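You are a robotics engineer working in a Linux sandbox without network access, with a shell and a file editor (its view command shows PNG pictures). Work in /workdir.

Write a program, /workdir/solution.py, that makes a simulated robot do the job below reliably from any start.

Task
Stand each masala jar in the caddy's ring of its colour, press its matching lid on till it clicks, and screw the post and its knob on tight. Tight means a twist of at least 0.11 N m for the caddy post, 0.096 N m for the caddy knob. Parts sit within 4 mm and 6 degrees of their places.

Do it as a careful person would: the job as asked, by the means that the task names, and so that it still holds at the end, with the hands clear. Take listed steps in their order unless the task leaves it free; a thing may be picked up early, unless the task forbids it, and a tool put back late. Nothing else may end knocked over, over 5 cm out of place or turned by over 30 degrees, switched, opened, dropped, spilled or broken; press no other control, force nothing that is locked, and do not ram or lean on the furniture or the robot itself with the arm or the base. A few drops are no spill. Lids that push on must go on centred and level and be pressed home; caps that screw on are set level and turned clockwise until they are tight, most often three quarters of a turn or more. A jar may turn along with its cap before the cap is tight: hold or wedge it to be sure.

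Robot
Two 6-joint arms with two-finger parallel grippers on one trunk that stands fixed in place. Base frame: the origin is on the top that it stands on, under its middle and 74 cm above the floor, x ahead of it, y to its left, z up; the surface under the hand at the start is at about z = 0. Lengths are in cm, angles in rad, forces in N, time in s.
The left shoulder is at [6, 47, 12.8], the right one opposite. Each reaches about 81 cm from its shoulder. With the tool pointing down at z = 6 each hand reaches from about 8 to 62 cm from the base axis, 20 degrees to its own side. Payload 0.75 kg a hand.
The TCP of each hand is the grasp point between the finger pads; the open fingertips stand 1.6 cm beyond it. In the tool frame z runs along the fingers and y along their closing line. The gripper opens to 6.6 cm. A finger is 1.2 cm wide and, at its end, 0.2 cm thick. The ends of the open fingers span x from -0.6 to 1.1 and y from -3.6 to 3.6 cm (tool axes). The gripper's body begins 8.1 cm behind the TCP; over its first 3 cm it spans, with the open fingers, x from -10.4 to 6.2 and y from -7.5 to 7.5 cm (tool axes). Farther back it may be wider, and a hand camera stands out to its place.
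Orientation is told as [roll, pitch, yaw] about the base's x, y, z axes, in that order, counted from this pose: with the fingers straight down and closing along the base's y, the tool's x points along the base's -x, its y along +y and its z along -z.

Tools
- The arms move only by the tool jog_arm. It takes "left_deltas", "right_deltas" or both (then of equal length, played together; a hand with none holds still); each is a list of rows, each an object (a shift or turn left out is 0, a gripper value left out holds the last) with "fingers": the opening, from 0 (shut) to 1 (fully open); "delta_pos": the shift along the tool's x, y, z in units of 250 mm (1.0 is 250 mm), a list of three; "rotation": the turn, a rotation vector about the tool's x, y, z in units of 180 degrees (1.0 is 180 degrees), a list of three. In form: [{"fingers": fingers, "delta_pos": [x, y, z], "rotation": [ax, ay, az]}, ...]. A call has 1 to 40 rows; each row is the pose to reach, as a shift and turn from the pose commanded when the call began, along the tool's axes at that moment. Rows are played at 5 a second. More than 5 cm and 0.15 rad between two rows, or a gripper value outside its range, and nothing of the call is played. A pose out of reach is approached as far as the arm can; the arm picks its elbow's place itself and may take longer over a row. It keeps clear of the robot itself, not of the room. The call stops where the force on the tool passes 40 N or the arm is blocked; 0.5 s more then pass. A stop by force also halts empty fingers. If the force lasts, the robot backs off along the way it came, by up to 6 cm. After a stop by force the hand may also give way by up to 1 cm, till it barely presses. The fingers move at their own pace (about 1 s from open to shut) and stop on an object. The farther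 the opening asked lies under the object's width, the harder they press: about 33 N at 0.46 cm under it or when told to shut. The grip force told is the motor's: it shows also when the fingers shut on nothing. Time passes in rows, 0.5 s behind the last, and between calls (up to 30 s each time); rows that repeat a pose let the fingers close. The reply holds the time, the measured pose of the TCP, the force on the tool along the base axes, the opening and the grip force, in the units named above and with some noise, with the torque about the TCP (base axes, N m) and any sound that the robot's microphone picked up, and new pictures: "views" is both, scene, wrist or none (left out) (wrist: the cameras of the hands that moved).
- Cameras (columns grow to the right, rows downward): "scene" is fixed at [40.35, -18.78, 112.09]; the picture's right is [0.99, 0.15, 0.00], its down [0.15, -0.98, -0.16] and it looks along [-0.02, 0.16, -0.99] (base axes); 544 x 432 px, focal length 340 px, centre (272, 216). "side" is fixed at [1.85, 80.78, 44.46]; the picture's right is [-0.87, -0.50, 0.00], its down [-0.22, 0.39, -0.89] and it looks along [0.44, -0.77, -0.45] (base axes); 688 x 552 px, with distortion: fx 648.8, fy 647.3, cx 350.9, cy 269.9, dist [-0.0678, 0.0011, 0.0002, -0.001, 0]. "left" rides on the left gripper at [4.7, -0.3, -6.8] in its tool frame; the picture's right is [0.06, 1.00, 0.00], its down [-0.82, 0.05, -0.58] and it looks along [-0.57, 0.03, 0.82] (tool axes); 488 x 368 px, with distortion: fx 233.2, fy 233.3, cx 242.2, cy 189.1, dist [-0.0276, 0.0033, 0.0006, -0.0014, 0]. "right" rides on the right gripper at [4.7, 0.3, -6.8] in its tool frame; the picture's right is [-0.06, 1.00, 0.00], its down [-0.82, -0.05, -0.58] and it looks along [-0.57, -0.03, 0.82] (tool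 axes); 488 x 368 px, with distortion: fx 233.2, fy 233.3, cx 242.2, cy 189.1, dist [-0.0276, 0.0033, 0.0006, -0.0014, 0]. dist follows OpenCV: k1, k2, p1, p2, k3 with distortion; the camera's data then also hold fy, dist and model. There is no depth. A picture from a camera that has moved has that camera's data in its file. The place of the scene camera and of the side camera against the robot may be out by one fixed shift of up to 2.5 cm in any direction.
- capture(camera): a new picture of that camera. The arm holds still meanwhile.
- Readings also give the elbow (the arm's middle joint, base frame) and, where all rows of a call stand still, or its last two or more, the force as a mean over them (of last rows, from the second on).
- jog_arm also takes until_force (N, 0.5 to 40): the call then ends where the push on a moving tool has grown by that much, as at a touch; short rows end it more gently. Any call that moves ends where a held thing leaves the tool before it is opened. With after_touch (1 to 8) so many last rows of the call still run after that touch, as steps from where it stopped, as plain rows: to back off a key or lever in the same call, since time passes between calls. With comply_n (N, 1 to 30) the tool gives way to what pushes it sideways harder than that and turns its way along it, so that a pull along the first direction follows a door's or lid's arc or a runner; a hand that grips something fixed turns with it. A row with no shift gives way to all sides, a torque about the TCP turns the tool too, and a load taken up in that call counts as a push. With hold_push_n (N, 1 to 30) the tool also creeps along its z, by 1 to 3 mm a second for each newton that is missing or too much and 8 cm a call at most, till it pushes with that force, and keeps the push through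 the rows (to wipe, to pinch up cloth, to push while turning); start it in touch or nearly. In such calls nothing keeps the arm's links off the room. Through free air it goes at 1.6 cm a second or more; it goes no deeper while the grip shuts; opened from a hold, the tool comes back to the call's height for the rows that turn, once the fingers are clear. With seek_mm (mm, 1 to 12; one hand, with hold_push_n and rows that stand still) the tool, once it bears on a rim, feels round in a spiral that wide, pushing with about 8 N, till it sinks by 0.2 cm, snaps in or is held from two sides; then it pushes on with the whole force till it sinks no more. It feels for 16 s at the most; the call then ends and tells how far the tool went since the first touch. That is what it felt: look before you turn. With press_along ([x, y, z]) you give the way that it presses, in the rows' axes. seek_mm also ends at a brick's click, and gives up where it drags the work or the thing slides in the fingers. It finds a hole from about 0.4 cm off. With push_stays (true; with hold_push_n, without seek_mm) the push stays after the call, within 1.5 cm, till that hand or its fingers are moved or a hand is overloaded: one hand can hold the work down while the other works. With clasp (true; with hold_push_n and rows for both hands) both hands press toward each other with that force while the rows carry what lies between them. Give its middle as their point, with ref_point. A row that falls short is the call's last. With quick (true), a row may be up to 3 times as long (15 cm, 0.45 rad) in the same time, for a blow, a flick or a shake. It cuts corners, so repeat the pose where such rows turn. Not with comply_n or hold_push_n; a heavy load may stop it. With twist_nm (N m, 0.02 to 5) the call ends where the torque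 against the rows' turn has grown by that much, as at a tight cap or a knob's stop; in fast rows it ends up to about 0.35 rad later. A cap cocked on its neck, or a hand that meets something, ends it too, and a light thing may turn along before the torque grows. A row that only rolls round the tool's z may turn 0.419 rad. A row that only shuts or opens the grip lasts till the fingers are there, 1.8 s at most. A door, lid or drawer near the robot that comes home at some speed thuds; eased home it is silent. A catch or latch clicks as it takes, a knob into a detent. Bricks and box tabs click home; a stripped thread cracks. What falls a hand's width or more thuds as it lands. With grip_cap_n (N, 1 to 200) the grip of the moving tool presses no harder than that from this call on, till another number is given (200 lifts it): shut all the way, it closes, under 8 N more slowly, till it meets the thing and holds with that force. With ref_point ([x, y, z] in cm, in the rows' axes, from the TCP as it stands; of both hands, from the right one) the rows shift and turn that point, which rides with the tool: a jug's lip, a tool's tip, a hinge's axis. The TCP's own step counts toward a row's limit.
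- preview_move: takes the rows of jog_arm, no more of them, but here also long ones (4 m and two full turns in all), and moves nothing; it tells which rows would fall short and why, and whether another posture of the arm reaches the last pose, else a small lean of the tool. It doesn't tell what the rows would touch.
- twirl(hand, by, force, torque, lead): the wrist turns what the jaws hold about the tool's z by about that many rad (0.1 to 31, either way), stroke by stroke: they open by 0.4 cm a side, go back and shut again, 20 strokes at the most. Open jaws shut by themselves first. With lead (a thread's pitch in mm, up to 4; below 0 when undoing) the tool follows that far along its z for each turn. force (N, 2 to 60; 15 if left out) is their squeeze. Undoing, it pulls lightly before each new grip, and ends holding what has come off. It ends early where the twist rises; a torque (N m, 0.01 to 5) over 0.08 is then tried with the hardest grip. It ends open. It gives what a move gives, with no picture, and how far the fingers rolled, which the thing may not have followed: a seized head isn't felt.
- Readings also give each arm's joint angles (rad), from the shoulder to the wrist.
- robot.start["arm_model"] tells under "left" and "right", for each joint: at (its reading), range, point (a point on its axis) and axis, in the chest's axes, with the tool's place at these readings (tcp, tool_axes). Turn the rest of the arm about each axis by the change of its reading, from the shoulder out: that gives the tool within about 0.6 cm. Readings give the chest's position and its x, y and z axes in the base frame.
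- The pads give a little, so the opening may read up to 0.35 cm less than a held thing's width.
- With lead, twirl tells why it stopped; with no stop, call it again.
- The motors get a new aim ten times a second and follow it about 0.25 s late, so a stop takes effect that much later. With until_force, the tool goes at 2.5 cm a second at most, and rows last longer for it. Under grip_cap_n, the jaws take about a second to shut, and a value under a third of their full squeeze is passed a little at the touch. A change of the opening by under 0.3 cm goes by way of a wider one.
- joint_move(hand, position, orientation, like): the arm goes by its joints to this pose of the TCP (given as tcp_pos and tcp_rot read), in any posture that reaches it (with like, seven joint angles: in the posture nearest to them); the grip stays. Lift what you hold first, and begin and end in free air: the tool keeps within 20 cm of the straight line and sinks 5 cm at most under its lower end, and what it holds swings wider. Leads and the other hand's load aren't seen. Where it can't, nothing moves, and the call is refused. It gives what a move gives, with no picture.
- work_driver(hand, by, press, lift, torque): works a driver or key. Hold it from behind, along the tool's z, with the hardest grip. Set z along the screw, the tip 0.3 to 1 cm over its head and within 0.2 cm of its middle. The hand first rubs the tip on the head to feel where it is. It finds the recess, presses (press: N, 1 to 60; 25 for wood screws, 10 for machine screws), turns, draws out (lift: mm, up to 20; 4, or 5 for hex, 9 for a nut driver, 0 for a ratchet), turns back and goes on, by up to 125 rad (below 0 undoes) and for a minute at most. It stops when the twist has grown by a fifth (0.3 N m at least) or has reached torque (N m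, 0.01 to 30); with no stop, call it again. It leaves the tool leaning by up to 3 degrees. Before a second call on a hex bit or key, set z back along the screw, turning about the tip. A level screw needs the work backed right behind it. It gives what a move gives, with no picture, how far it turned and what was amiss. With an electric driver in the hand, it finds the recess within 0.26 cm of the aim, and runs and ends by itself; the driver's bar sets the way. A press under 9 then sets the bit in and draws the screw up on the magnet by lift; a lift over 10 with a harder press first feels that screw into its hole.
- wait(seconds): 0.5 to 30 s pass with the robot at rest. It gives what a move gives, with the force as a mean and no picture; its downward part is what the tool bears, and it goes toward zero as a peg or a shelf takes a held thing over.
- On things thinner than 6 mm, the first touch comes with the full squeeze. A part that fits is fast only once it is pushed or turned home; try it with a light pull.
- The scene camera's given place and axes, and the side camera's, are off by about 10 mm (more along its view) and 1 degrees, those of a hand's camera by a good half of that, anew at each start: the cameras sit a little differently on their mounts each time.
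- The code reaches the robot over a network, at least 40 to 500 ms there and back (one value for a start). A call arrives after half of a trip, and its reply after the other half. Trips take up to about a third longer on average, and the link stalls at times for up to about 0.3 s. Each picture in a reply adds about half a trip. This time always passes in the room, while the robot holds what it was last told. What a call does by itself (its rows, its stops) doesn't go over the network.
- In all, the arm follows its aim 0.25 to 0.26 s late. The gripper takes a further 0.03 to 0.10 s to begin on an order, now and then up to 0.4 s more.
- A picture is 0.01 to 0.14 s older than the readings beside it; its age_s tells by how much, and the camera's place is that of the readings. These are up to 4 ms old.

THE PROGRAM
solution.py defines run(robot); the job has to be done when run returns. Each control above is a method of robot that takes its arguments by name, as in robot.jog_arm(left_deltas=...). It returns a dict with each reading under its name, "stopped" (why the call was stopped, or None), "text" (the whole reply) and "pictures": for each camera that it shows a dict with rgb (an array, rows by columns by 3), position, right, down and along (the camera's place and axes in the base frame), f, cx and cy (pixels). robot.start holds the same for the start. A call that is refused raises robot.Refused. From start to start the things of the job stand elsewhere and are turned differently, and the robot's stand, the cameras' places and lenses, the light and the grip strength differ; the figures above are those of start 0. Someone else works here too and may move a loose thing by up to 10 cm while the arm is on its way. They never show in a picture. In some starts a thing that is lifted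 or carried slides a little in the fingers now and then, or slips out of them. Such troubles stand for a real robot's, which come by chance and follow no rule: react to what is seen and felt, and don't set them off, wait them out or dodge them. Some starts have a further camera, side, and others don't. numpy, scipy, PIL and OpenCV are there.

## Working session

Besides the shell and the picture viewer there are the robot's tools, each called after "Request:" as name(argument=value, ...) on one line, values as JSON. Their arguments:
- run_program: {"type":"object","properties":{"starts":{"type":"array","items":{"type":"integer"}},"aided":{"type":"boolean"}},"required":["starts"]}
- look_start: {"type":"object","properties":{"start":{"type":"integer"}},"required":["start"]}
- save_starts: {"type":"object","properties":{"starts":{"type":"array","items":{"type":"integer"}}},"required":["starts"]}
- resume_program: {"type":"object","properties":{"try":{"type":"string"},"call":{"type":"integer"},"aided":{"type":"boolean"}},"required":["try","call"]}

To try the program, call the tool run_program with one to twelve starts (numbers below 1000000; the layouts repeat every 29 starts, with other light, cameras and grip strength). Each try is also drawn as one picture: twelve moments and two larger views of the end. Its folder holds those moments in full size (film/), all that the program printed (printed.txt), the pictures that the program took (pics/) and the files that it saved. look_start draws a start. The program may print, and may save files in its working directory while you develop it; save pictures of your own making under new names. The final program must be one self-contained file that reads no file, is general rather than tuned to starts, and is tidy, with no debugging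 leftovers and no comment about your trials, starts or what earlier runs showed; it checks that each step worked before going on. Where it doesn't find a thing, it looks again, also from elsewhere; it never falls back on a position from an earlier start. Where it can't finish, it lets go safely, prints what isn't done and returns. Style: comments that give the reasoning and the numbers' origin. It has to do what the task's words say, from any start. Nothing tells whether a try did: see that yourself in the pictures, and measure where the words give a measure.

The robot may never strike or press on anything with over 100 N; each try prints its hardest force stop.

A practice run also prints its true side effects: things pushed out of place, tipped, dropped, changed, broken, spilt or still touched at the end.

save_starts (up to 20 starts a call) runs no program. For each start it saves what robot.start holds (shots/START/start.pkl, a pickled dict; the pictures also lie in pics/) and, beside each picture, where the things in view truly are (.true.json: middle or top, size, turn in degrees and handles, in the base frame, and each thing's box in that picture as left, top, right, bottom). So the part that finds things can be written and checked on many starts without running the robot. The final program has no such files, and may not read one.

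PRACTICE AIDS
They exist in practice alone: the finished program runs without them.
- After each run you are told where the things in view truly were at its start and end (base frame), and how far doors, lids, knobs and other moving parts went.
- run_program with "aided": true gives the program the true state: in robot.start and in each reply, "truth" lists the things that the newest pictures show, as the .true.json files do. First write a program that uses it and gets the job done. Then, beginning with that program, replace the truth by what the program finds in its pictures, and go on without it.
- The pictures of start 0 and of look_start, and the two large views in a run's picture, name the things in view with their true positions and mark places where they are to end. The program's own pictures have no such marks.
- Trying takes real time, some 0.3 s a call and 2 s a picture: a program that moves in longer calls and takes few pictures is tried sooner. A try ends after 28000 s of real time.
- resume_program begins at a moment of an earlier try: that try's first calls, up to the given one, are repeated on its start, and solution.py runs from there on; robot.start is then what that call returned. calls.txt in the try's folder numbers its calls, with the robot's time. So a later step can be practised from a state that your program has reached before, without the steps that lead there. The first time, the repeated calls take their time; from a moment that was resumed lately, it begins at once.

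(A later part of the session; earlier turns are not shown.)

Request:
run_program(starts=[301,302,303,304,305,306,307,308,309,310,311,312])

```text
start 301: the program crashed; ended at 86 s after 30 calls; force stops 0; side effects: none; picture: runs/061_start301/film.png
truly, at the start (base frame, cm): spice caddy middle [39.6, 3.5, 1.5], turned -90.0 degrees; masala jar middle [63.3, -29.1, 3.2], turned 44.0 degrees; masala jar middle [21.8, 27.6, 3.6], turned -118.0 degrees; masala jar middle [35.4, 35.4, 3.6], turned -16.0 degrees; masala jar middle [35.9, -49.2, 3.2], turned -34.0 degrees; masala jar middle [43.6, 25.1, 3.6], turned -174.0 degrees; masala jar middle [59.3, -39.3, 3.2], turned -178.0 degrees; masala jar middle [34.4, 25.9, 3.6], turned 144.0 degrees; masala jar middle [39.8, -18.2, 3.6], turned 76.0 degrees; masala jar lid middle [25.7, 36.4, 1.9], turned -96.0 degrees; masala jar lid middle [44.7, -27.6, 1.9], turned 149.0 degrees; masala jar lid middle [10.8, -34.4, 1.5], turned -98.0 degrees; masala jar lid middle [35.8, 46.2, 1.9], turned -60.0 degrees; masala jar lid middle [31.9, -36.8, 1.9], turned 77.0 degrees; masala jar lid middle [26.7, 45.8, 1.9], turned -96.0 degrees; masala jar lid middle [19.4, -3.7, 1.5], turned 86.0 degrees
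truly, at the end (base frame, cm): spice caddy middle [39.6, 3.5, 1.5], turned -90.0 degrees; masala jar middle [63.3, -29.1, 3.2], turned 44.0 degrees; masala jar middle [21.8, 27.6, 3.6], turned -118.0 degrees; masala jar middle [35.4, 35.4, 3.6], turned -16.0 degrees; masala jar middle [35.9, -49.2, 3.2], turned -34.0 degrees; masala jar middle [43.6, 25.1, 3.6], turned -174.0 degrees; masala jar middle [59.3, -39.3, 3.2], turned -178.0 degrees; masala jar middle [34.4, 25.9, 3.6], turned 144.0 degrees; masala jar middle [39.8, -18.2, 3.6], turned 76.0 degrees; masala jar lid middle [25.7, 36.4, 1.9], turned -96.0 degrees; masala jar lid middle [44.7, -27.6, 1.9], turned 149.0 degrees; masala jar lid middle [10.8, -34.4, 1.5], turned -98.0 degrees; masala jar lid middle [35.8, 46.2, 1.9], turned -60.0 degrees; masala jar lid middle [31.9, -36.8, 1.9], turned 77.0 degrees; masala jar lid middle [26.7, 45.8, 1.9], turned -96.0 degrees; masala jar lid middle [19.4, -3.7, 1.5], turned 86.0 degrees
Traceback (most recent call last):
  File "solution.py", line 30, in run
    job.trip(part); msgs.append('trip')
    ~~~~~~~~^^^^^^
  File "/workdir/dev/watch.py", line 41, in g
    if name=='trip': pickle.dump(self,open('state_%d.pkl'%rec.n,'wb'))
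                     ~~~~~~~~~~~^^^^^^^^^^^^^^^^^^^^^^^^^^^^^^^^^^^^^^
AttributeError: Can't get local object 'run.<locals>.mount'

start 302: the program crashed; ended at 85 s after 30 calls; force stops 0; side effects: none; picture: runs/061_start302/film.png
truly, at the start (base frame, cm): spice caddy middle [32.2, -11.5, 1.5], turned -93.0 degrees; masala jar middle [40.5, -33.4, 3.6], turned 90.0 degrees; masala jar middle [41.6, 13.3, 3.6], turned -58.0 degrees; masala jar middle [30.3, 19.9, 3.6], turned 90.0 degrees; masala jar middle [31.5, -33.1, 3.6], turned 12.0 degrees; masala jar middle [41.0, 24.4, 3.6], turned -170.0 degrees; masala jar middle [57.4, -51.9, 3.2], turned -87.0 degrees; masala jar middle [34.3, 37.3, 3.2], turned -82.0 degrees; masala jar middle [8.9, -28.4, 3.2], turned -11.0 degrees; masala jar lid middle [23.2, 10.8, 1.9], turned 169.0 degrees; masala jar lid middle [22.3, -42.0, 1.9], turned -90.0 degrees; masala jar lid middle [16.9, -63.3, 1.5], turned 109.0 degrees; masala jar lid middle [32.1, 28.5, 1.9], turned -90.0 degrees; masala jar lid middle [37.6, -52.5, 1.9], turned 70.0 degrees; masala jar lid middle [22.3, 28.5, 1.9], turned -90.0 degrees; masala jar lid middle [22.3, -32.5, 1.9], turned -90.0 degrees
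truly, at the end (base frame, cm): spice caddy middle [32.2, -11.5, 1.5], turned -93.0 degrees; masala jar middle [40.5, -33.4, 3.6], turned 90.0 degrees; masala jar middle [41.6, 13.3, 3.6], turned -58.0 degrees; masala jar middle [30.3, 19.9, 3.6], turned 90.0 degrees; masala jar middle [31.5, -33.1, 3.6], turned 12.0 degrees; masala jar middle [41.0, 24.4, 3.6], turned -170.0 degrees; masala jar middle [57.4, -51.9, 3.2], turned -87.0 degrees; masala jar middle [34.3, 37.3, 3.2], turned -82.0 degrees; masala jar middle [8.9, -28.4, 3.2], turned -11.0 degrees; masala jar lid middle [23.2, 10.8, 1.9], turned 169.0 degrees; masala jar lid middle [22.3, -42.0, 1.9], turned -90.0 degrees; masala jar lid middle [16.9, -63.3, 1.5], turned 109.0 degrees; masala jar lid middle [32.1, 28.5, 1.9], turned -90.0 degrees; masala jar lid middle [37.6, -52.5, 1.9], turned 70.0 degrees; masala jar lid middle [22.3, 28.5, 1.9], turned -90.0 degrees; masala jar lid middle [22.3, -32.5, 1.9], turned -90.0 degrees
Traceback (most recent call last):
  File "solution.py", line 30, in run
    job.trip(part); msgs.append('trip')
    ~~~~~~~~^^^^^^
  File "/workdir/dev/watch.py", line 41, in g
    if name=='trip': pickle.dump(self,open('state_%d.pkl'%rec.n,'wb'))
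                     ~~~~~~~~~~~^^^^^^^^^^^^^^^^^^^^^^^^^^^^^^^^^^^^^^
AttributeError: Can't get local object 'run.<locals>.mount'

start 303: the program crashed; ended at 83 s after 30 calls; force stops 0; side effects: none; picture: runs/061_start303/film.png
truly, at the start (base frame, cm): spice caddy middle [34.6, -1.5, 1.5], turned -90.0 degrees; masala jar middle [13.2, -3.2, 3.2], turned 114.0 degrees; masala jar middle [42.5, 23.2, 3.6], turned 1.0 degrees; masala jar middle [43.5, 36.5, 3.6], turned -87.0 degrees; masala jar middle [33.2, -28.7, 3.6], turned 140.0 degrees; masala jar middle [54.0, 43.1, 3.2], turned 44.0 degrees; masala jar middle [46.9, -53.4, 3.2], turned -133.0 degrees; masala jar middle [31.0, 26.9, 3.6], turned 63.0 degrees; masala jar middle [51.2, -39.3, 3.2], turned 8.0 degrees; masala jar lid middle [22.3, 29.0, 1.9], turned -90.0 degrees; masala jar lid middle [11.1, -34.8, 1.5], turned 99.0 degrees; masala jar lid middle [23.4, -52.3, 1.5], turned 11.0 degrees; masala jar lid middle [32.1, 38.5, 1.9], turned -90.0 degrees; masala jar lid middle [60.4, -29.7, 1.5], turned 23.0 degrees; masala jar lid middle [10.3, 33.2, 1.5], turned -127.0 degrees; masala jar lid middle [22.3, -22.5, 1.9], turned -90.0 degrees
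truly, at the end (base frame, cm): spice caddy middle [34.6, -1.5, 1.5], turned -90.0 degrees; masala jar middle [13.2, -3.2, 3.2], turned 114.0 degrees; masala jar middle [42.5, 23.2, 3.6], turned 1.0 degrees; masala jar middle [43.5, 36.5, 3.6], turned -87.0 degrees; masala jar middle [33.2, -28.7, 3.6], turned 140.0 degrees; masala jar middle [54.0, 43.1, 3.2], turned 44.0 degrees; masala jar middle [46.9, -53.4, 3.2], turned -133.0 degrees; masala jar middle [31.0, 26.9, 3.6], turned 63.0 degrees; masala jar middle [51.2, -39.3, 3.2], turned 8.0 degrees; masala jar lid middle [22.3, 29.0, 1.9], turned -90.0 degrees; masala jar lid middle [11.1, -34.8, 1.5], turned 99.0 degrees; masala jar lid middle [23.4, -52.3, 1.5], turned 11.0 degrees; masala jar lid middle [32.1, 38.5, 1.9], turned -90.0 degrees; masala jar lid middle [60.4, -29.7, 1.5], turned 23.0 degrees; masala jar lid middle [10.3, 33.2, 1.5], turned -127.0 degrees; masala jar lid middle [22.3, -22.5, 1.9], turned -90.0 degrees
Traceback (most recent call last):
  File "solution.py", line 30, in run
    job.trip(part); msgs.append('trip')
    ~~~~~~~~^^^^^^
  File "/workdir/dev/watch.py", line 41, in g
    if name=='trip': pickle.dump(self,open('state_%d.pkl'%rec.n,'wb'))
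                     ~~~~~~~~~~~^^^^^^^^^^^^^^^^^^^^^^^^^^^^^^^^^^^^^^
AttributeError: Can't get local object 'run.<locals>.mount'

start 304: the program crashed; ended at 86 s after 30 calls; force stops 0; side effects: none; picture: runs/061_start304/film.png
truly, at the start (base frame, cm): spice caddy middle [39.6, 3.5, 1.5], turned -90.0 degrees; masala jar middle [17.0, -21.1, 3.2], turned 72.0 degrees; masala jar middle [46.9, 24.5, 3.6], turned -50.0 degrees; masala jar middle [9.7, 29.7, 3.2], turned 16.0 degrees; masala jar middle [39.6, -15.2, 3.6], turned 58.0 degrees; masala jar middle [57.0, 36.7, 3.2], turned 133.0 degrees; masala jar middle [46.6, -27.0, 3.6], turned -160.0 degrees; masala jar middle [37.1, 24.5, 3.6], turned 150.0 degrees; masala jar middle [28.0, -27.7, 3.6], turned -82.0 degrees; masala jar lid middle [27.3, 34.0, 1.9], turned -90.0 degrees; masala jar lid middle [37.1, -36.8, 1.9], turned 0.0 degrees; masala jar lid middle [25.6, -48.2, 1.5], turned 95.0 degrees; masala jar lid middle [38.5, 39.8, 1.9], turned 148.0 degrees; masala jar lid middle [36.5, -25.0, 1.9], turned 4.0 degrees; masala jar lid middle [25.0, 43.1, 1.9], turned -130.0 degrees; masala jar lid middle [27.6, -36.8, 1.9], turned 0.0 degrees
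truly, at the end (base frame, cm): spice caddy middle [39.6, 3.5, 1.5], turned -90.0 degrees; masala jar middle [17.0, -21.1, 3.2], turned 72.0 degrees; masala jar middle [46.9, 24.5, 3.6], turned -50.0 degrees; masala jar middle [9.7, 29.7, 3.2], turned 16.0 degrees; masala jar middle [39.6, -15.2, 3.6], turned 58.0 degrees; masala jar middle [57.0, 36.7, 3.2], turned 133.0 degrees; masala jar middle [46.6, -27.0, 3.6], turned -160.0 degrees; masala jar middle [37.1, 24.5, 3.6], turned 150.0 degrees; masala jar middle [28.0, -27.7, 3.6], turned -82.0 degrees; masala jar lid middle [27.3, 34.0, 1.9], turned -90.0 degrees; masala jar lid middle [37.1, -36.8, 1.9], turned 0.0 degrees; masala jar lid middle [25.6, -48.2, 1.5], turned 95.0 degrees; masala jar lid middle [38.5, 39.8, 1.9], turned 148.0 degrees; masala jar lid middle [36.5, -25.0, 1.9], turned 4.0 degrees; masala jar lid middle [25.0, 43.1, 1.9], turned -130.0 degrees; masala jar lid middle [27.6, -36.8, 1.9], turned 0.0 degrees
Traceback (most recent call last):
  File "solution.py", line 30, in run
    job.trip(part); msgs.append('trip')
    ~~~~~~~~^^^^^^
  File "/workdir/dev/watch.py", line 41, in g
    if name=='trip': pickle.dump(self,open('state_%d.pkl'%rec.n,'wb'))
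                     ~~~~~~~~~~~^^^^^^^^^^^^^^^^^^^^^^^^^^^^^^^^^^^^^^
AttributeError: Can't get local object 'run.<locals>.mount'

start 305: the program crashed; ended at 89 s after 30 calls; force stops 0; side effects: none; picture: runs/061_start305/film.png
truly, at the start (base frame, cm): spice caddy middle [39.4, -1.1, 1.5], turned -90.0 degrees; masala jar middle [37.1, -22.5, 3.6], turned -90.0 degrees; masala jar middle [42.4, 25.7, 3.6], turned 34.0 degrees; masala jar middle [29.3, 20.1, 3.6], turned 21.0 degrees; masala jar middle [53.0, -52.1, 3.2], turned 123.0 degrees; masala jar middle [48.9, 38.1, 3.6], turned -46.0 degrees; masala jar middle [37.1, -41.5, 3.6], turned 110.0 degrees; masala jar middle [9.7, 1.6, 3.2], turned -110.0 degrees; masala jar middle [47.2, -26.6, 3.6], turned 135.0 degrees; masala jar lid middle [27.3, 29.0, 1.9], turned -90.0 degrees; masala jar lid middle [27.0, -23.1, 1.9], turned -88.0 degrees; masala jar lid middle [28.5, -40.8, 1.9], turned -179.0 degrees; masala jar lid middle [37.1, 38.5, 1.9], turned -90.0 degrees; masala jar lid middle [37.1, -32.0, 1.9], turned -90.0 degrees; masala jar lid middle [42.5, 47.8, 1.5], turned 92.0 degrees; masala jar lid middle [48.4, -38.7, 1.9], turned -86.0 degrees
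truly, at the end (base frame, cm): spice caddy middle [39.4, -1.1, 1.5], turned -90.0 degrees; masala jar middle [37.1, -22.5, 3.6], turned -90.0 degrees; masala jar middle [42.4, 25.7, 3.6], turned 34.0 degrees; masala jar middle [29.3, 20.1, 3.6], turned 21.0 degrees; masala jar middle [53.0, -52.1, 3.2], turned 123.0 degrees; masala jar middle [48.9, 38.1, 3.6], turned -46.0 degrees; masala jar middle [37.1, -41.5, 3.6], turned 110.0 degrees; masala jar middle [9.7, 1.6, 3.2], turned -110.0 degrees; masala jar middle [47.2, -26.6, 3.6], turned 135.0 degrees; masala jar lid middle [27.3, 29.0, 1.9], turned -90.0 degrees; masala jar lid middle [27.0, -23.1, 1.9], turned -88.0 degrees; masala jar lid middle [28.5, -40.8, 1.9], turned -179.0 degrees; masala jar lid middle [37.1, 38.5, 1.9], turned -90.0 degrees; masala jar lid middle [37.1, -32.0, 1.9], turned -90.0 degrees; masala jar lid middle [42.5, 47.8, 1.5], turned 92.0 degrees; masala jar lid middle [48.4, -38.7, 1.9], turned -86.0 degrees
Traceback (most recent call last):
  File "solution.py", line 30, in run
    job.trip(part); msgs.append('trip')
    ~~~~~~~~^^^^^^
  File "/workdir/dev/watch.py", line 41, in g
    if name=='trip': pickle.dump(self,open('state_%d.pkl'%rec.n,'wb'))
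                     ~~~~~~~~~~~^^^^^^^^^^^^^^^^^^^^^^^^^^^^^^^^^^^^^^
AttributeError: Can't get local object 'run.<locals>.mount'

start 306: the program crashed; ended at 85 s after 30 calls; force stops 0; side effects: none; picture: runs/061_start306/film.png
truly, at the start (base frame, cm): spice caddy middle [35.0, 4.1, 1.5], turned -92.0 degrees; masala jar middle [43.4, -18.3, 3.6], turned -21.0 degrees; masala jar middle [46.9, 24.5, 3.6], turned -50.0 degrees; masala jar middle [56.2, 40.6, 3.2], turned 52.0 degrees; masala jar middle [38.4, -36.8, 3.6], turned 6.0 degrees; masala jar middle [47.5, 52.7, 3.2], turned -124.0 degrees; masala jar middle [38.3, -46.4, 3.2], turned 175.0 degrees; masala jar middle [36.8, 27.9, 3.6], turned -25.0 degrees; masala jar middle [47.7, -30.2, 3.6], turned -9.0 degrees; masala jar lid middle [25.7, 30.6, 1.9], turned -81.0 degrees; masala jar lid middle [8.3, -29.3, 1.5], turned -176.0 degrees; masala jar lid middle [27.3, -36.5, 1.9], turned -90.0 degrees; masala jar lid middle [37.1, 43.5, 1.9], turned -90.0 degrees; masala jar lid middle [37.1, -27.0, 1.9], turned -90.0 degrees; masala jar lid middle [27.3, 43.5, 1.9], turned -90.0 degrees; masala jar lid middle [27.3, -17.5, 1.9], turned -90.0 degrees
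truly, at the end (base frame, cm): spice caddy middle [35.0, 4.1, 1.5], turned -92.0 degrees; masala jar middle [43.4, -18.3, 3.6], turned -21.0 degrees; masala jar middle [46.9, 24.5, 3.6], turned -50.0 degrees; masala jar middle [56.2, 40.6, 3.2], turned 52.0 degrees; masala jar middle [38.4, -36.8, 3.6], turned 6.0 degrees; masala jar middle [47.5, 52.7, 3.2], turned -124.0 degrees; masala jar middle [38.3, -46.4, 3.2], turned 175.0 degrees; masala jar middle [36.8, 27.9, 3.6], turned -25.0 degrees; masala jar middle [47.7, -30.2, 3.6], turned -9.0 degrees; masala jar lid middle [25.7, 30.6, 1.9], turned -81.0 degrees; masala jar lid middle [8.3, -29.3, 1.5], turned -176.0 degrees; masala jar lid middle [27.3, -36.5, 1.9], turned -90.0 degrees; masala jar lid middle [37.1, 43.5, 1.9], turned -90.0 degrees; masala jar lid middle [37.1, -27.0, 1.9], turned -90.0 degrees; masala jar lid middle [27.3, 43.5, 1.9], turned -90.0 degrees; masala jar lid middle [27.3, -17.5, 1.9], turned -90.0 degrees
Traceback (most recent call last):
  File "solution.py", line 30, in run
    job.trip(part); msgs.append('trip')
    ~~~~~~~~^^^^^^
  File "/workdir/dev/watch.py", line 41, in g
    if name=='trip': pickle.dump(self,open('state_%d.pkl'%rec.n,'wb'))
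                     ~~~~~~~~~~~^^^^^^^^^^^^^^^^^^^^^^^^^^^^^^^^^^^^^^
AttributeError: Can't get local object 'run.<locals>.mount'

start 307: the program crashed; ended at 89 s after 30 calls; force stops 0; side effects: none; picture: runs/061_start307/film.png
truly, at the start (base frame, cm): spice caddy middle [39.6, -6.5, 1.5], turned -90.0 degrees; masala jar middle [35.1, -27.5, 3.6], turned -170.0 degrees; masala jar middle [47.7, 17.4, 3.6], turned 47.0 degrees; masala jar middle [27.4, 24.9, 3.6], turned -56.0 degrees; masala jar middle [62.8, -43.2, 3.2], turned 160.0 degrees; masala jar middle [22.0, 43.8, 3.2], turned 6.0 degrees; masala jar middle [32.2, -59.3, 3.2], turned 36.0 degrees; masala jar middle [37.1, 14.5, 3.6], turned 150.0 degrees; masala jar middle [37.9, -46.5, 3.6], turned -17.0 degrees; masala jar lid middle [8.8, 31.6, 1.5], turned 80.0 degrees; masala jar lid middle [27.3, -37.0, 1.9], turned -90.0 degrees; masala jar lid middle [26.8, -48.2, 1.9], turned 125.0 degrees; masala jar lid middle [54.2, 43.8, 1.5], turned 113.0 degrees; masala jar lid middle [37.1, -37.0, 1.9], turned -90.0 degrees; masala jar lid middle [37.0, 27.1, 1.9], turned -27.0 degrees; masala jar lid middle [27.3, -27.5, 1.9], turned -90.0 degrees
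truly, at the end (base frame, cm): spice caddy middle [39.6, -6.5, 1.5], turned -90.0 degrees; masala jar middle [35.1, -27.5, 3.6], turned -170.0 degrees; masala jar middle [47.7, 17.4, 3.6], turned 47.0 degrees; masala jar middle [27.4, 24.9, 3.6], turned -56.0 degrees; masala jar middle [62.8, -43.2, 3.2], turned 160.0 degrees; masala jar middle [22.0, 43.8, 3.2], turned 6.0 degrees; masala jar middle [32.2, -59.3, 3.2], turned 36.0 degrees; masala jar middle [37.1, 14.5, 3.6], turned 150.0 degrees; masala jar middle [37.9, -46.5, 3.6], turned -17.0 degrees; masala jar lid middle [8.8, 31.6, 1.5], turned 80.0 degrees; masala jar lid middle [27.3, -37.0, 1.9], turned -90.0 degrees; masala jar lid middle [26.8, -48.2, 1.9], turned 125.0 degrees; masala jar lid middle [54.2, 43.8, 1.5], turned 113.0 degrees; masala jar lid middle [37.1, -37.0, 1.9], turned -90.0 degrees; masala jar lid middle [37.0, 27.1, 1.9], turned -27.0 degrees; masala jar lid middle [27.3, -27.5, 1.9], turned -90.0 degrees
Traceback (most recent call last):
  File "solution.py", line 30, in run
    job.trip(part); msgs.append('trip')
    ~~~~~~~~^^^^^^
  File "/workdir/dev/watch.py", line 41, in g
    if name=='trip': pickle.dump(self,open('state_%d.pkl'%rec.n,'wb'))
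                     ~~~~~~~~~~~^^^^^^^^^^^^^^^^^^^^^^^^^^^^^^^^^^^^^^
AttributeError: Can't get local object 'run.<locals>.mount'

start 308: the program crashed; ended at 94 s after 30 calls; force stops 0; side effects: none; picture: runs/061_start308/film.png
truly, at the start (base frame, cm): spice caddy middle [39.6, -6.5, 1.5], turned -90.0 degrees; masala jar middle [39.4, -28.9, 3.6], turned 2.0 degrees; masala jar middle [46.9, 14.5, 3.6], turned -50.0 degrees; masala jar middle [35.5, 29.8, 3.6], turned 0.0 degrees; masala jar middle [48.1, -41.2, 3.6], turned -30.0 degrees; masala jar middle [31.4, 43.5, 3.2], turned -173.0 degrees; masala jar middle [38.0, -57.8, 3.2], turned -17.0 degrees; masala jar middle [35.0, 20.3, 3.6], turned 94.0 degrees; masala jar middle [11.5, -17.1, 3.2], turned 118.0 degrees; masala jar lid middle [42.1, 44.8, 1.5], turned -14.0 degrees; masala jar lid middle [27.3, -37.0, 1.9], turned -90.0 degrees; masala jar lid middle [27.3, -46.5, 1.9], turned -90.0 degrees; masala jar lid middle [46.8, 33.6, 1.9], turned 11.0 degrees; masala jar lid middle [37.1, -37.0, 1.9], turned -90.0 degrees; masala jar lid middle [27.3, 33.5, 1.9], turned -90.0 degrees; masala jar lid middle [18.0, -36.9, 1.5], turned -22.0 degrees
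truly, at the end (base frame, cm): spice caddy middle [39.6, -6.5, 1.5], turned -90.0 degrees; masala jar middle [39.4, -28.9, 3.6], turned 2.0 degrees; masala jar middle [46.9, 14.5, 3.6], turned -50.0 degrees; masala jar middle [35.5, 29.8, 3.6], turned 0.0 degrees; masala jar middle [48.1, -41.2, 3.6], turned -30.0 degrees; masala jar middle [31.4, 43.5, 3.2], turned -173.0 degrees; masala jar middle [38.0, -57.8, 3.2], turned -17.0 degrees; masala jar middle [35.0, 20.3, 3.6], turned 94.0 degrees; masala jar middle [11.5, -17.1, 3.2], turned 118.0 degrees; masala jar lid middle [42.1, 44.8, 1.5], turned -14.0 degrees; masala jar lid middle [27.3, -37.0, 1.9], turned -90.0 degrees; masala jar lid middle [27.3, -46.5, 1.9], turned -90.0 degrees; masala jar lid middle [46.8, 33.6, 1.9], turned 11.0 degrees; masala jar lid middle [37.1, -37.0, 1.9], turned -90.0 degrees; masala jar lid middle [27.3, 33.5, 1.9], turned -90.0 degrees; masala jar lid middle [18.0, -36.9, 1.5], turned -22.0 degrees
Traceback (most recent call last):
  File "solution.py", line 30, in run
    job.trip(part); msgs.append('trip')
    ~~~~~~~~^^^^^^
  File "/workdir/dev/watch.py", line 41, in g
    if name=='trip': pickle.dump(self,open('state_%d.pkl'%rec.n,'wb'))
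                     ~~~~~~~~~~~^^^^^^^^^^^^^^^^^^^^^^^^^^^^^^^^^^^^^^
AttributeError: Can't get local object 'run.<locals>.mount'

start 309: the program crashed; ended at 84 s after 30 calls; force stops 0; side effects: none; picture: runs/061_start309/film.png
truly, at the start (base frame, cm): spice caddy middle [39.6, -11.5, 1.5], turned -90.0 degrees; masala jar middle [36.7, -32.2, 3.6], turned -90.0 degrees; masala jar middle [43.7, 13.6, 3.6], turned -94.0 degrees; masala jar middle [57.2, 21.6, 3.2], turned 164.0 degrees; masala jar middle [46.7, -44.4, 3.6], turned -107.0 degrees; masala jar middle [56.3, 31.9, 3.2], turned 54.0 degrees; masala jar middle [36.7, -51.2, 3.6], turned 110.0 degrees; masala jar middle [49.7, 41.7, 3.2], turned -127.0 degrees; masala jar middle [46.5, -32.2, 3.6], turned -170.0 degrees; masala jar lid middle [28.4, 25.1, 1.9], turned -69.0 degrees; masala jar lid middle [32.7, -41.8, 1.9], turned -173.0 degrees; masala jar lid middle [26.9, -51.2, 1.9], turned -90.0 degrees; masala jar lid middle [37.1, 28.5, 1.9], turned -90.0 degrees; masala jar lid middle [36.4, -65.2, 1.5], turned 75.0 degrees; masala jar lid middle [15.9, 24.7, 1.5], turned 178.0 degrees; masala jar lid middle [26.9, -32.2, 1.9], turned -90.0 degrees
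truly, at the end (base frame, cm): spice caddy middle [39.6, -11.5, 1.5], turned -90.0 degrees; masala jar middle [36.7, -32.2, 3.6], turned -90.0 degrees; masala jar middle [43.7, 13.6, 3.6], turned -94.0 degrees; masala jar middle [57.2, 21.6, 3.2], turned 164.0 degrees; masala jar middle [46.7, -44.4, 3.6], turned -107.0 degrees; masala jar middle [56.3, 31.9, 3.2], turned 54.0 degrees; masala jar middle [36.7, -51.2, 3.6], turned 110.0 degrees; masala jar middle [49.7, 41.7, 3.2], turned -127.0 degrees; masala jar middle [46.5, -32.2, 3.6], turned -170.0 degrees; masala jar lid middle [28.4, 25.1, 1.9], turned -69.0 degrees; masala jar lid middle [32.7, -41.8, 1.9], turned -173.0 degrees; masala jar lid middle [26.9, -51.2, 1.9], turned -90.0 degrees; masala jar lid middle [37.1, 28.5, 1.9], turned -90.0 degrees; masala jar lid middle [36.4, -65.2, 1.5], turned 75.0 degrees; masala jar lid middle [15.9, 24.7, 1.5], turned 178.0 degrees; masala jar lid middle [26.9, -32.2, 1.9], turned -90.0 degrees
Traceback (most recent call last):
  File "solution.py", line 30, in run
    job.trip(part); msgs.append('trip')
    ~~~~~~~~^^^^^^
  File "/workdir/dev/watch.py", line 41, in g
    if name=='trip': pickle.dump(self,open('state_%d.pkl'%rec.n,'wb'))
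                     ~~~~~~~~~~~^^^^^^^^^^^^^^^^^^^^^^^^^^^^^^^^^^^^^^
AttributeError: Can't get local object 'run.<locals>.mount'

start 310: the program crashed; ended at 83 s after 30 calls; force stops 0; side effects: none; picture: runs/061_start310/film.png
truly, at the start (base frame, cm): spice caddy middle [39.6, -6.5, 1.5], turned -90.0 degrees; masala jar middle [37.1, -27.5, 3.6], turned -90.0 degrees; masala jar middle [46.1, 22.0, 3.6], turned -6.0 degrees; masala jar middle [63.5, 22.7, 3.2], turned 105.0 degrees; masala jar middle [58.7, -42.0, 3.2], turned 54.0 degrees; masala jar middle [45.5, 31.4, 3.6], turned -71.0 degrees; masala jar middle [26.7, -58.2, 3.2], turned 103.0 degrees; masala jar middle [14.6, 21.3, 3.2], turned 18.0 degrees; masala jar middle [29.6, -28.6, 3.6], turned -4.0 degrees; masala jar lid middle [11.4, 31.4, 1.5], turned 75.0 degrees; masala jar lid middle [27.3, -37.0, 1.9], turned -90.0 degrees; masala jar lid middle [45.9, -47.4, 1.9], turned -4.0 degrees; masala jar lid middle [32.3, 45.0, 1.5], turned 157.0 degrees; masala jar lid middle [41.1, -37.0, 1.9], turned 93.0 degrees; masala jar lid middle [27.3, 33.5, 1.9], turned -90.0 degrees; masala jar lid middle [12.1, -34.5, 1.5], turned -21.0 degrees
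truly, at the end (base frame, cm): spice caddy middle [39.6, -6.5, 1.5], turned -90.0 degrees; masala jar middle [37.1, -27.5, 3.6], turned -90.0 degrees; masala jar middle [46.1, 22.0, 3.6], turned -6.0 degrees; masala jar middle [63.5, 22.7, 3.2], turned 105.0 degrees; masala jar middle [58.7, -42.0, 3.2], turned 54.0 degrees; masala jar middle [45.5, 31.4, 3.6], turned -71.0 degrees; masala jar middle [26.7, -58.2, 3.2], turned 103.0 degrees; masala jar middle [14.6, 21.3, 3.2], turned 18.0 degrees; masala jar middle [29.6, -28.6, 3.6], turned -4.0 degrees; masala jar lid middle [11.4, 31.4, 1.5], turned 75.0 degrees; masala jar lid middle [27.3, -37.0, 1.9], turned -90.0 degrees; masala jar lid middle [45.9, -47.4, 1.9], turned -4.0 degrees; masala jar lid middle [32.3, 45.0, 1.5], turned 157.0 degrees; masala jar lid middle [41.1, -37.0, 1.9], turned 93.0 degrees; masala jar lid middle [27.3, 33.5, 1.9], turned -90.0 degrees; masala jar lid middle [12.1, -34.5, 1.5], turned -21.0 degrees
Traceback (most recent call last):
  File "solution.py", line 30, in run
    job.trip(part); msgs.append('trip')
    ~~~~~~~~^^^^^^
  File "/workdir/dev/watch.py", line 41, in g
    if name=='trip': pickle.dump(self,open('state_%d.pkl'%rec.n,'wb'))
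                     ~~~~~~~~~~~^^^^^^^^^^^^^^^^^^^^^^^^^^^^^^^^^^^^^^
AttributeError: Can't get local object 'run.<locals>.mount'

start 311: the program crashed; ended at 86 s after 30 calls; force stops 0; side effects: none; picture: runs/061_start311/film.png
truly, at the start (base frame, cm): spice caddy middle [39.6, -1.5, 1.5], turned -90.0 degrees; masala jar middle [37.1, -22.5, 3.6], turned -90.0 degrees; masala jar middle [60.3, 45.5, 3.2], turned -23.0 degrees; masala jar middle [46.5, 36.1, 3.6], turned -61.0 degrees; masala jar middle [27.2, -42.0, 3.6], turned 29.0 degrees; masala jar middle [47.5, 20.5, 3.6], turned 91.0 degrees; masala jar middle [37.1, -41.5, 3.6], turned 110.0 degrees; masala jar middle [18.4, 22.5, 3.2], turned -108.0 degrees; masala jar middle [64.3, -30.1, 3.2], turned 157.0 degrees; masala jar lid middle [56.5, 29.8, 1.5], turned 177.0 degrees; masala jar lid middle [47.4, -37.6, 1.9], turned 100.0 degrees; masala jar lid middle [36.5, -50.8, 1.5], turned -179.0 degrees; masala jar lid middle [37.1, 38.5, 1.9], turned -90.0 degrees; masala jar lid middle [12.3, -29.8, 1.5], turned -118.0 degrees; masala jar lid middle [25.7, 36.2, 1.9], turned 83.0 degrees; masala jar lid middle [31.2, -31.0, 1.9], turned -31.0 degrees
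truly, at the end (base frame, cm): spice caddy middle [39.6, -1.5, 1.5], turned -90.0 degrees; masala jar middle [37.1, -22.5, 3.6], turned -90.0 degrees; masala jar middle [60.3, 45.5, 3.2], turned -23.0 degrees; masala jar middle [46.5, 36.1, 3.6], turned -61.0 degrees; masala jar middle [27.2, -42.0, 3.6], turned 29.0 degrees; masala jar middle [47.5, 20.5, 3.6], turned 91.0 degrees; masala jar middle [37.1, -41.5, 3.6], turned 110.0 degrees; masala jar middle [18.4, 22.5, 3.2], turned -108.0 degrees; masala jar middle [64.3, -30.1, 3.2], turned 157.0 degrees; masala jar lid middle [56.5, 29.8, 1.5], turned 177.0 degrees; masala jar lid middle [47.4, -37.6, 1.9], turned 100.0 degrees; masala jar lid middle [36.5, -50.8, 1.5], turned -179.0 degrees; masala jar lid middle [37.1, 38.5, 1.9], turned -90.0 degrees; masala jar lid middle [12.3, -29.8, 1.5], turned -118.0 degrees; masala jar lid middle [25.7, 36.2, 1.9], turned 83.0 degrees; masala jar lid middle [31.2, -31.0, 1.9], turned -31.0 degrees
Traceback (most recent call last):
  File "solution.py", line 30, in run
    job.trip(part); msgs.append('trip')
    ~~~~~~~~^^^^^^
  File "/workdir/dev/watch.py", line 41, in g
    if name=='trip': pickle.dump(self,open('state_%d.pkl'%rec.n,'wb'))
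                     ~~~~~~~~~~~^^^^^^^^^^^^^^^^^^^^^^^^^^^^^^^^^^^^^^
AttributeError: Can't get local object 'run.<locals>.mount'

start 312: the program crashed; ended at 104 s after 30 calls; force stops 0; side effects: none; picture: runs/061_start312/film.png
truly, at the start (base frame, cm): spice caddy middle [37.9, -6.1, 1.5], turned -89.0 degrees; masala jar middle [38.2, -32.3, 3.6], turned 76.0 degrees; masala jar middle [46.9, 14.5, 3.6], turned -50.0 degrees; masala jar middle [37.1, 24.0, 3.6], turned -10.0 degrees; masala jar middle [14.1, -32.5, 3.2], turned -64.0 degrees; masala jar middle [46.5, 31.4, 3.6], turned -148.0 degrees; masala jar middle [43.0, -39.9, 3.6], turned 86.0 degrees; masala jar middle [15.5, 9.9, 3.2], turned 84.0 degrees; masala jar middle [46.9, -27.5, 3.6], turned -170.0 degrees; masala jar lid middle [27.3, 24.0, 1.9], turned -90.0 degrees; masala jar lid middle [27.3, -37.0, 1.9], turned -90.0 degrees; masala jar lid middle [14.8, -20.7, 1.5], turned 174.0 degrees; masala jar lid middle [36.3, 46.4, 1.5], turned 38.0 degrees; masala jar lid middle [36.0, -55.9, 1.5], turned 94.0 degrees; masala jar lid middle [27.3, 33.5, 1.9], turned -90.0 degrees; masala jar lid middle [27.3, -27.5, 1.9], turned -90.0 degrees
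truly, at the end (base frame, cm): spice caddy middle [37.9, -6.1, 1.5], turned -89.0 degrees; masala jar middle [38.2, -32.3, 3.6], turned 76.0 degrees; masala jar middle [46.9, 14.5, 3.6], turned -50.0 degrees; masala jar middle [37.1, 24.0, 3.6], turned -10.0 degrees; masala jar middle [14.1, -32.5, 3.2], turned -64.0 degrees; masala jar middle [46.5, 31.4, 3.6], turned -148.0 degrees; masala jar middle [43.0, -39.9, 3.6], turned 86.0 degrees; masala jar middle [15.5, 9.9, 3.2], turned 84.0 degrees; masala jar middle [46.9, -27.5, 3.6], turned -170.0 degrees; masala jar lid middle [27.3, 24.0, 1.9], turned -90.0 degrees; masala jar lid middle [27.3, -37.0, 1.9], turned -90.0 degrees; masala jar lid middle [14.8, -20.7, 1.5], turned 174.0 degrees; masala jar lid middle [36.3, 46.4, 1.5], turned 38.0 degrees; masala jar lid middle [36.0, -55.9, 1.5], turned 94.0 degrees; masala jar lid middle [27.3, 33.5, 1.9], turned -90.0 degrees; masala jar lid middle [27.3, -27.5, 1.9], turned -90.0 degrees
Traceback (most recent call last):
  File "solution.py", line 30, in run
    job.trip(part); msgs.append('trip')
    ~~~~~~~~^^^^^^
  File "/workdir/dev/watch.py", line 41, in g
    if name=='trip': pickle.dump(self,open('state_%d.pkl'%rec.n,'wb'))
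                     ~~~~~~~~~~~^^^^^^^^^^^^^^^^^^^^^^^^^^^^^^^^^^^^^^
AttributeError: Can't get local object 'run.<locals>.mount'
```

```bash
cd /workdir; cat dev/drop_test.py; cat dev/driver.py; cat dev/watch.py | head -150
```

```text
import sys; sys.path.insert(0,'/workdir/dev')
from watch import *
def run(robot):
    rec=Rec(robot); install(rec); job=Job(rec); job.get_ready()
    g=np.random.default_rng(int(abs(robot.start['left_tcp_pos'][0]*1e4+robot.start['right_tcp_pos'][1]*1e2)))
    bench=job.bench; B=bench.part; jars=[B(JAR,c) for c in g.permutation(COLOURS)]
    queue=[B(POST)]*3+[jars[0],B(KNOB),jars[1]]+[B(POST)]*3+jars[2:]
    dead=set()
    def drop(arm,part):
        h=g.uniform(1.5,12); way=arm.rise(h); arm.move(*way); tcp,axes=way[-1]
        d=g.uniform(0,5)*heading(bearing(bench.caddy-tcp)+g.uniform(-1,1))
        arm.move(arm.within_reach(tcp+d+UP,axes),fingers=OPEN); arm.move(*arm.rise(6)); arm.move(fingers=0)
        log('  DROP',part.name,'h %.1f'%h,'at',tcp); raise Trouble('dropped')
    for part in queue:
        if rec.n>300: break
        if part in dead: continue
        state={'phase':0}; n0=rec.n; msgs=[]; lying=[]
        def mount(arm,p,planned): drop(arm,p)
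        put=Job.put_down
        def put_down(arm,*a):
            if state['phase']==0: drop(arm,part)
            put(job,arm,*a)
        job.mount=mount; job.put_down=put_down; ok=False
        for trip in range(12):
            try:
                job.recover()
                if state['phase']:
                    if part.lost or part.place is None: job.search(part); lying.append('%.0f@%s'%(np.degrees(tilt(part.axes)),np.round(part.place)))
                    if part.stands: ok=True; break
                job.trip(part); msgs.append('trip')
            except Trouble as e:
                if str(e)=='dropped': state['phase']+=1; msgs=[]
                else: msgs.append(str(e))
                if sum(m!='trip' for m in msgs)>=3: break
        print(part.name,'OK' if ok else 'FAILED','calls',n0,rec.n,lying,msgs,flush=True)
        if not ok: dead.add(part)
    job.put_down=lambda *a: put(job,*a); job.recover()
import sys; sys.path.insert(0,'/workdir/dev')
from watch import *
def run(robot):
    rec=Rec(robot); install(rec); sol.run(rec)
"""Development wrappers: log calls, fits and steps, draw overlays, write checkpoints."""
from harness import *
import sol, traceback
from sol import *
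from dv import draw
STATE={}
def log(*a): print(*a,file=STATE['f'],flush=True)
def truth_of(part,p):
    T=[t for t in STATE['rec'].truth or [] if t['name'].endswith(part.shape.name)]
    if not T: return ''
    t=min(T,key=lambda t:apart(np.array(t['centre']),p)); return 'true %s tilt %s'%(t['centre'],t['tilt'])
def install(rec):
    STATE['rec']=rec; STATE['f']=open('detail.txt','w')
    if STATE.get('done'): return
    STATE['done']=True
    fo=sol.fit_outline
    def fit(views,outline,place,axes,slack,*a,**k):
        f=fo(views,outline,place,axes,slack,*a,**k); who=sys._getframe(1).f_code.co_name
        if who=='locate': STATE.setdefault('fits',[]).append(f)
        if who not in('match_rings','match_fingers','fit','<genexpr>','locate'):
            n=STATE['rec'].n; log('  [%d] fit %s: d %s turn %s sup %.2f n %d'%(n,who,f.place-place,np.degrees(turn_vector(f.axes@np.array(axes).T)),f.support,f.count))
            v=views[0]; P=f.place+outline(f.axes.T@(v.eye-f.place))[0]@f.axes.T
            key=(n,id(v.rgb)); im=STATE['im'] if STATE.get('key')==key else None
            im=draw(v,P,2,(0,255,255) if who!='fit_caddy' else (255,255,0),im); STATE['key'],STATE['im']=key,im
            os.makedirs('ov',exist_ok=True); cv2.imwrite('ov/%03d.jpg'%n,im)
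        return f
    sol.fit_outline=fit
    st=sol.Arm.steer
    def steer(self,point,goal,axes,**k):
        r=st(self,point,goal,axes,**k); m=self.at(point)-goal
        if m[2]<-50: m[2]+=99
        u=heading(bearing(goal-self.shoulder)); h=[l for l in self.reply['text'].split('\n') if 'heard' in l]
        log('  [%d] steer r %.2f t %.2f z %.2f ang %.3f F %s'%(STATE['rec'].n,m@u,m@np.cross(UP,u),m[2],np.linalg.norm(turn_vector(axes@self.pose[1].T)),self.reply[self.side+'_force']),*h)
        return r
    sol.Arm.steer=steer
    def wrapm(name):
        f=getattr(sol.Job,name)
        def g(self,*a,**k):
            rec=STATE['rec']; rec.tag=name
            log('[%d t=%s] %s'%(rec.n,max(x.reply['t'] for x in self.arms),name),*[getattr(x,'name',getattr(x,'side','')) for x in a])
            if name=='trip': pickle.dump(self,open('state_%d.pkl'%rec.n,'wb'))
            try: r=f(self,*a,**k)
            except Trouble as e:
                log('  TROUBLE in',name,e); raise
            if name=='plan': log('  plan',r[0].side,'lean %.2f yaws %.2f %.2f'%r[1:4],'from',a[0].place,'wait',r[4] and (r[4][0],r[4][1][:,2]))
            if name=='pick' and r: log('  width',a[0].opening,'grip',a[0].reply[a[0].side+'_grip_force'])
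            if name=='find_thread': log('  on stud z %.2f'%(a[0].at(a[0].foot)[2]-a[1][2]))
            if name=='check_seat': log('  seat off',a[1].seat-self.seat_of(a[1]),'tilt %.1f'%np.degrees(tilt(a[1].axes)),truth_of(a[1],a[1].place))
            return r
        setattr(sol.Job,name,g)
    bo=sol.Job.bring_over
    def bring(self,arm,*a,**k):
        r=bo(self,arm,*a,**k); T=STATE['rec'].truth or []; sh=arm.load.shape
        c=[t for t in T if 'caddy' in t['name']]
        if sh is LID and c:
            g=np.array(c[0]['centre'])+(r[0]-arm.caddy[0]); lid=min([t for t in T if t['name'].endswith('lid')] or c,key=lambda t:apart(np.array(t['centre']),g)); jar=min([t for t in T if t['name'].endswith('jar')] or c,key=lambda t:apart(np.array(t['centre']),g))
            e=[x for x in STATE['seen'] if x[0]==arm.side][-1]
            log('  true lid-jar',np.array(lid['centre'])-jar['centre'],'thought',e[1]-r[0],'tilt',lid['tilt'])
        return r
    sol.Job.bring_over=bring
    ml=sol.Job.measure_load; STATE['seen']=[]
    def mload(self,arm,*a,**k):
        f0,a0=arm.foot,arm.load_axes
        r=ml(self,arm,*a,**k); STATE['seen'].append((arm.side,r[1])); n=STATE['rec'].n; v=a[0]
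        log('  [%d] load: d %s turn %s'%(n,arm.foot-f0,np.degrees(turn_vector(arm.load_axes@a0.T))),'foot',arm.foot,'at',r[1])
        im=draw(v,r[1]+r[0].outline(r[2].T@(v.eye-r[1]))[0]@r[2].T,2,(255,0,255)); STATE['key'],STATE['im']=(n,id(v.rgb)),im
        os.makedirs('ov',exist_ok=True); cv2.imwrite('ov/%03d.jpg'%n,im)
        return r
    sol.Job.measure_load=mload
    lc=sol.Job.locate
    def locate(self,arm,views,part,low,high):
        STATE['fits']=[]; t0=time.time(); r=lc(self,arm,views,part,low,high); n=STATE['rec'].n
        log('  [%d] locate %s %s %.1fs'%(n,part.name,r,time.time()-t0),' '.join('%.2f/%d'%(f.support,f.count) for f in STATE['fits']))
        f=max(STATE['fits'],key=lambda f:f.support); pl,ax=(part.place,part.axes) if r else (f.place,f.axes); mid=pl+ax[:,2]*part.shape.height/2
        log('     middle',mid,'tilt %.0f'%np.degrees(tilt(ax)),truth_of(part,mid))
        os.makedirs('ov',exist_ok=True); cv2.imwrite('ov/%03d_loc.jpg'%n,np.hstack([draw(v,pl+part.shape.outline(ax.T@(v.eye-pl))[0]@ax.T,1,(0,255,255) if r else (0,0,255)) for v in views[:4]]))
        return r
    sol.Job.locate=locate
    rg=sol.Job.regrip
    def regrip(self,arm,goal):
        p=arm.load; log('  stroke end: tw %.3f z %.2f'%(arm.twist,arm.at(arm.foot)[2]-goal[2]),arm.reply['stopped']); r=rg(self,arm,goal); log('  regrip z %.2f width %.2f foot %s'%(p.place[2]-goal[2],arm.opening,arm.foot),[(t['centre'],t['yaw']) for t in STATE['rec'].truth or [] if 'caddy' in t['name']]); return r
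    sol.Job.regrip=regrip
    rl=sol.Arm.roll
    def roll(self,point,axes,angle,*a,**k):
        r=rl(self,point,axes,angle,*a,**k)
        if self.load: log('  [%d] roll %.2f of %.2f tw %.3f'%(STATE['rec'].n,r,angle,self.twist))
        return r
    sol.Arm.roll=roll
    for n in ('trip','plan','pick','put_down','bring_over','stand_jar','press_lid','find_thread','screw','check_seat','search','recover','find_caddy'):
        if hasattr(sol.Job,n): wrapm(n)
sol.Shape.__reduce__=lambda s:(shape_named,(s.name,))
def shape_named(n): return getattr(sol,n.upper())
def resume(robot,run,n):
    rec,job=restore(robot,run,n); job.robot=rec
    for a in job.arms: a.robot=rec; a.clicked=False; a.picture=getattr(a,"picture",None)
    for a in job.arms: a.lean=getattr(a,'lean',None); a.errand=getattr(a,'errand',None); a.adrift=getattr(a,'adrift',False)
    job.bench.wall=getattr(job.bench,"wall",74.)
    for p in job.bench.parts: p.fast=getattr(p,'fast',False); p.barred=getattr(p,'barred',[]); p.troubles=getattr(p,"troubles",0); p.blanks=getattr(p,"blanks",[]); p.lost=getattr(p,'lost',False); p.trips=getattr(p,'trips',0)
    install(rec); return rec,job
```

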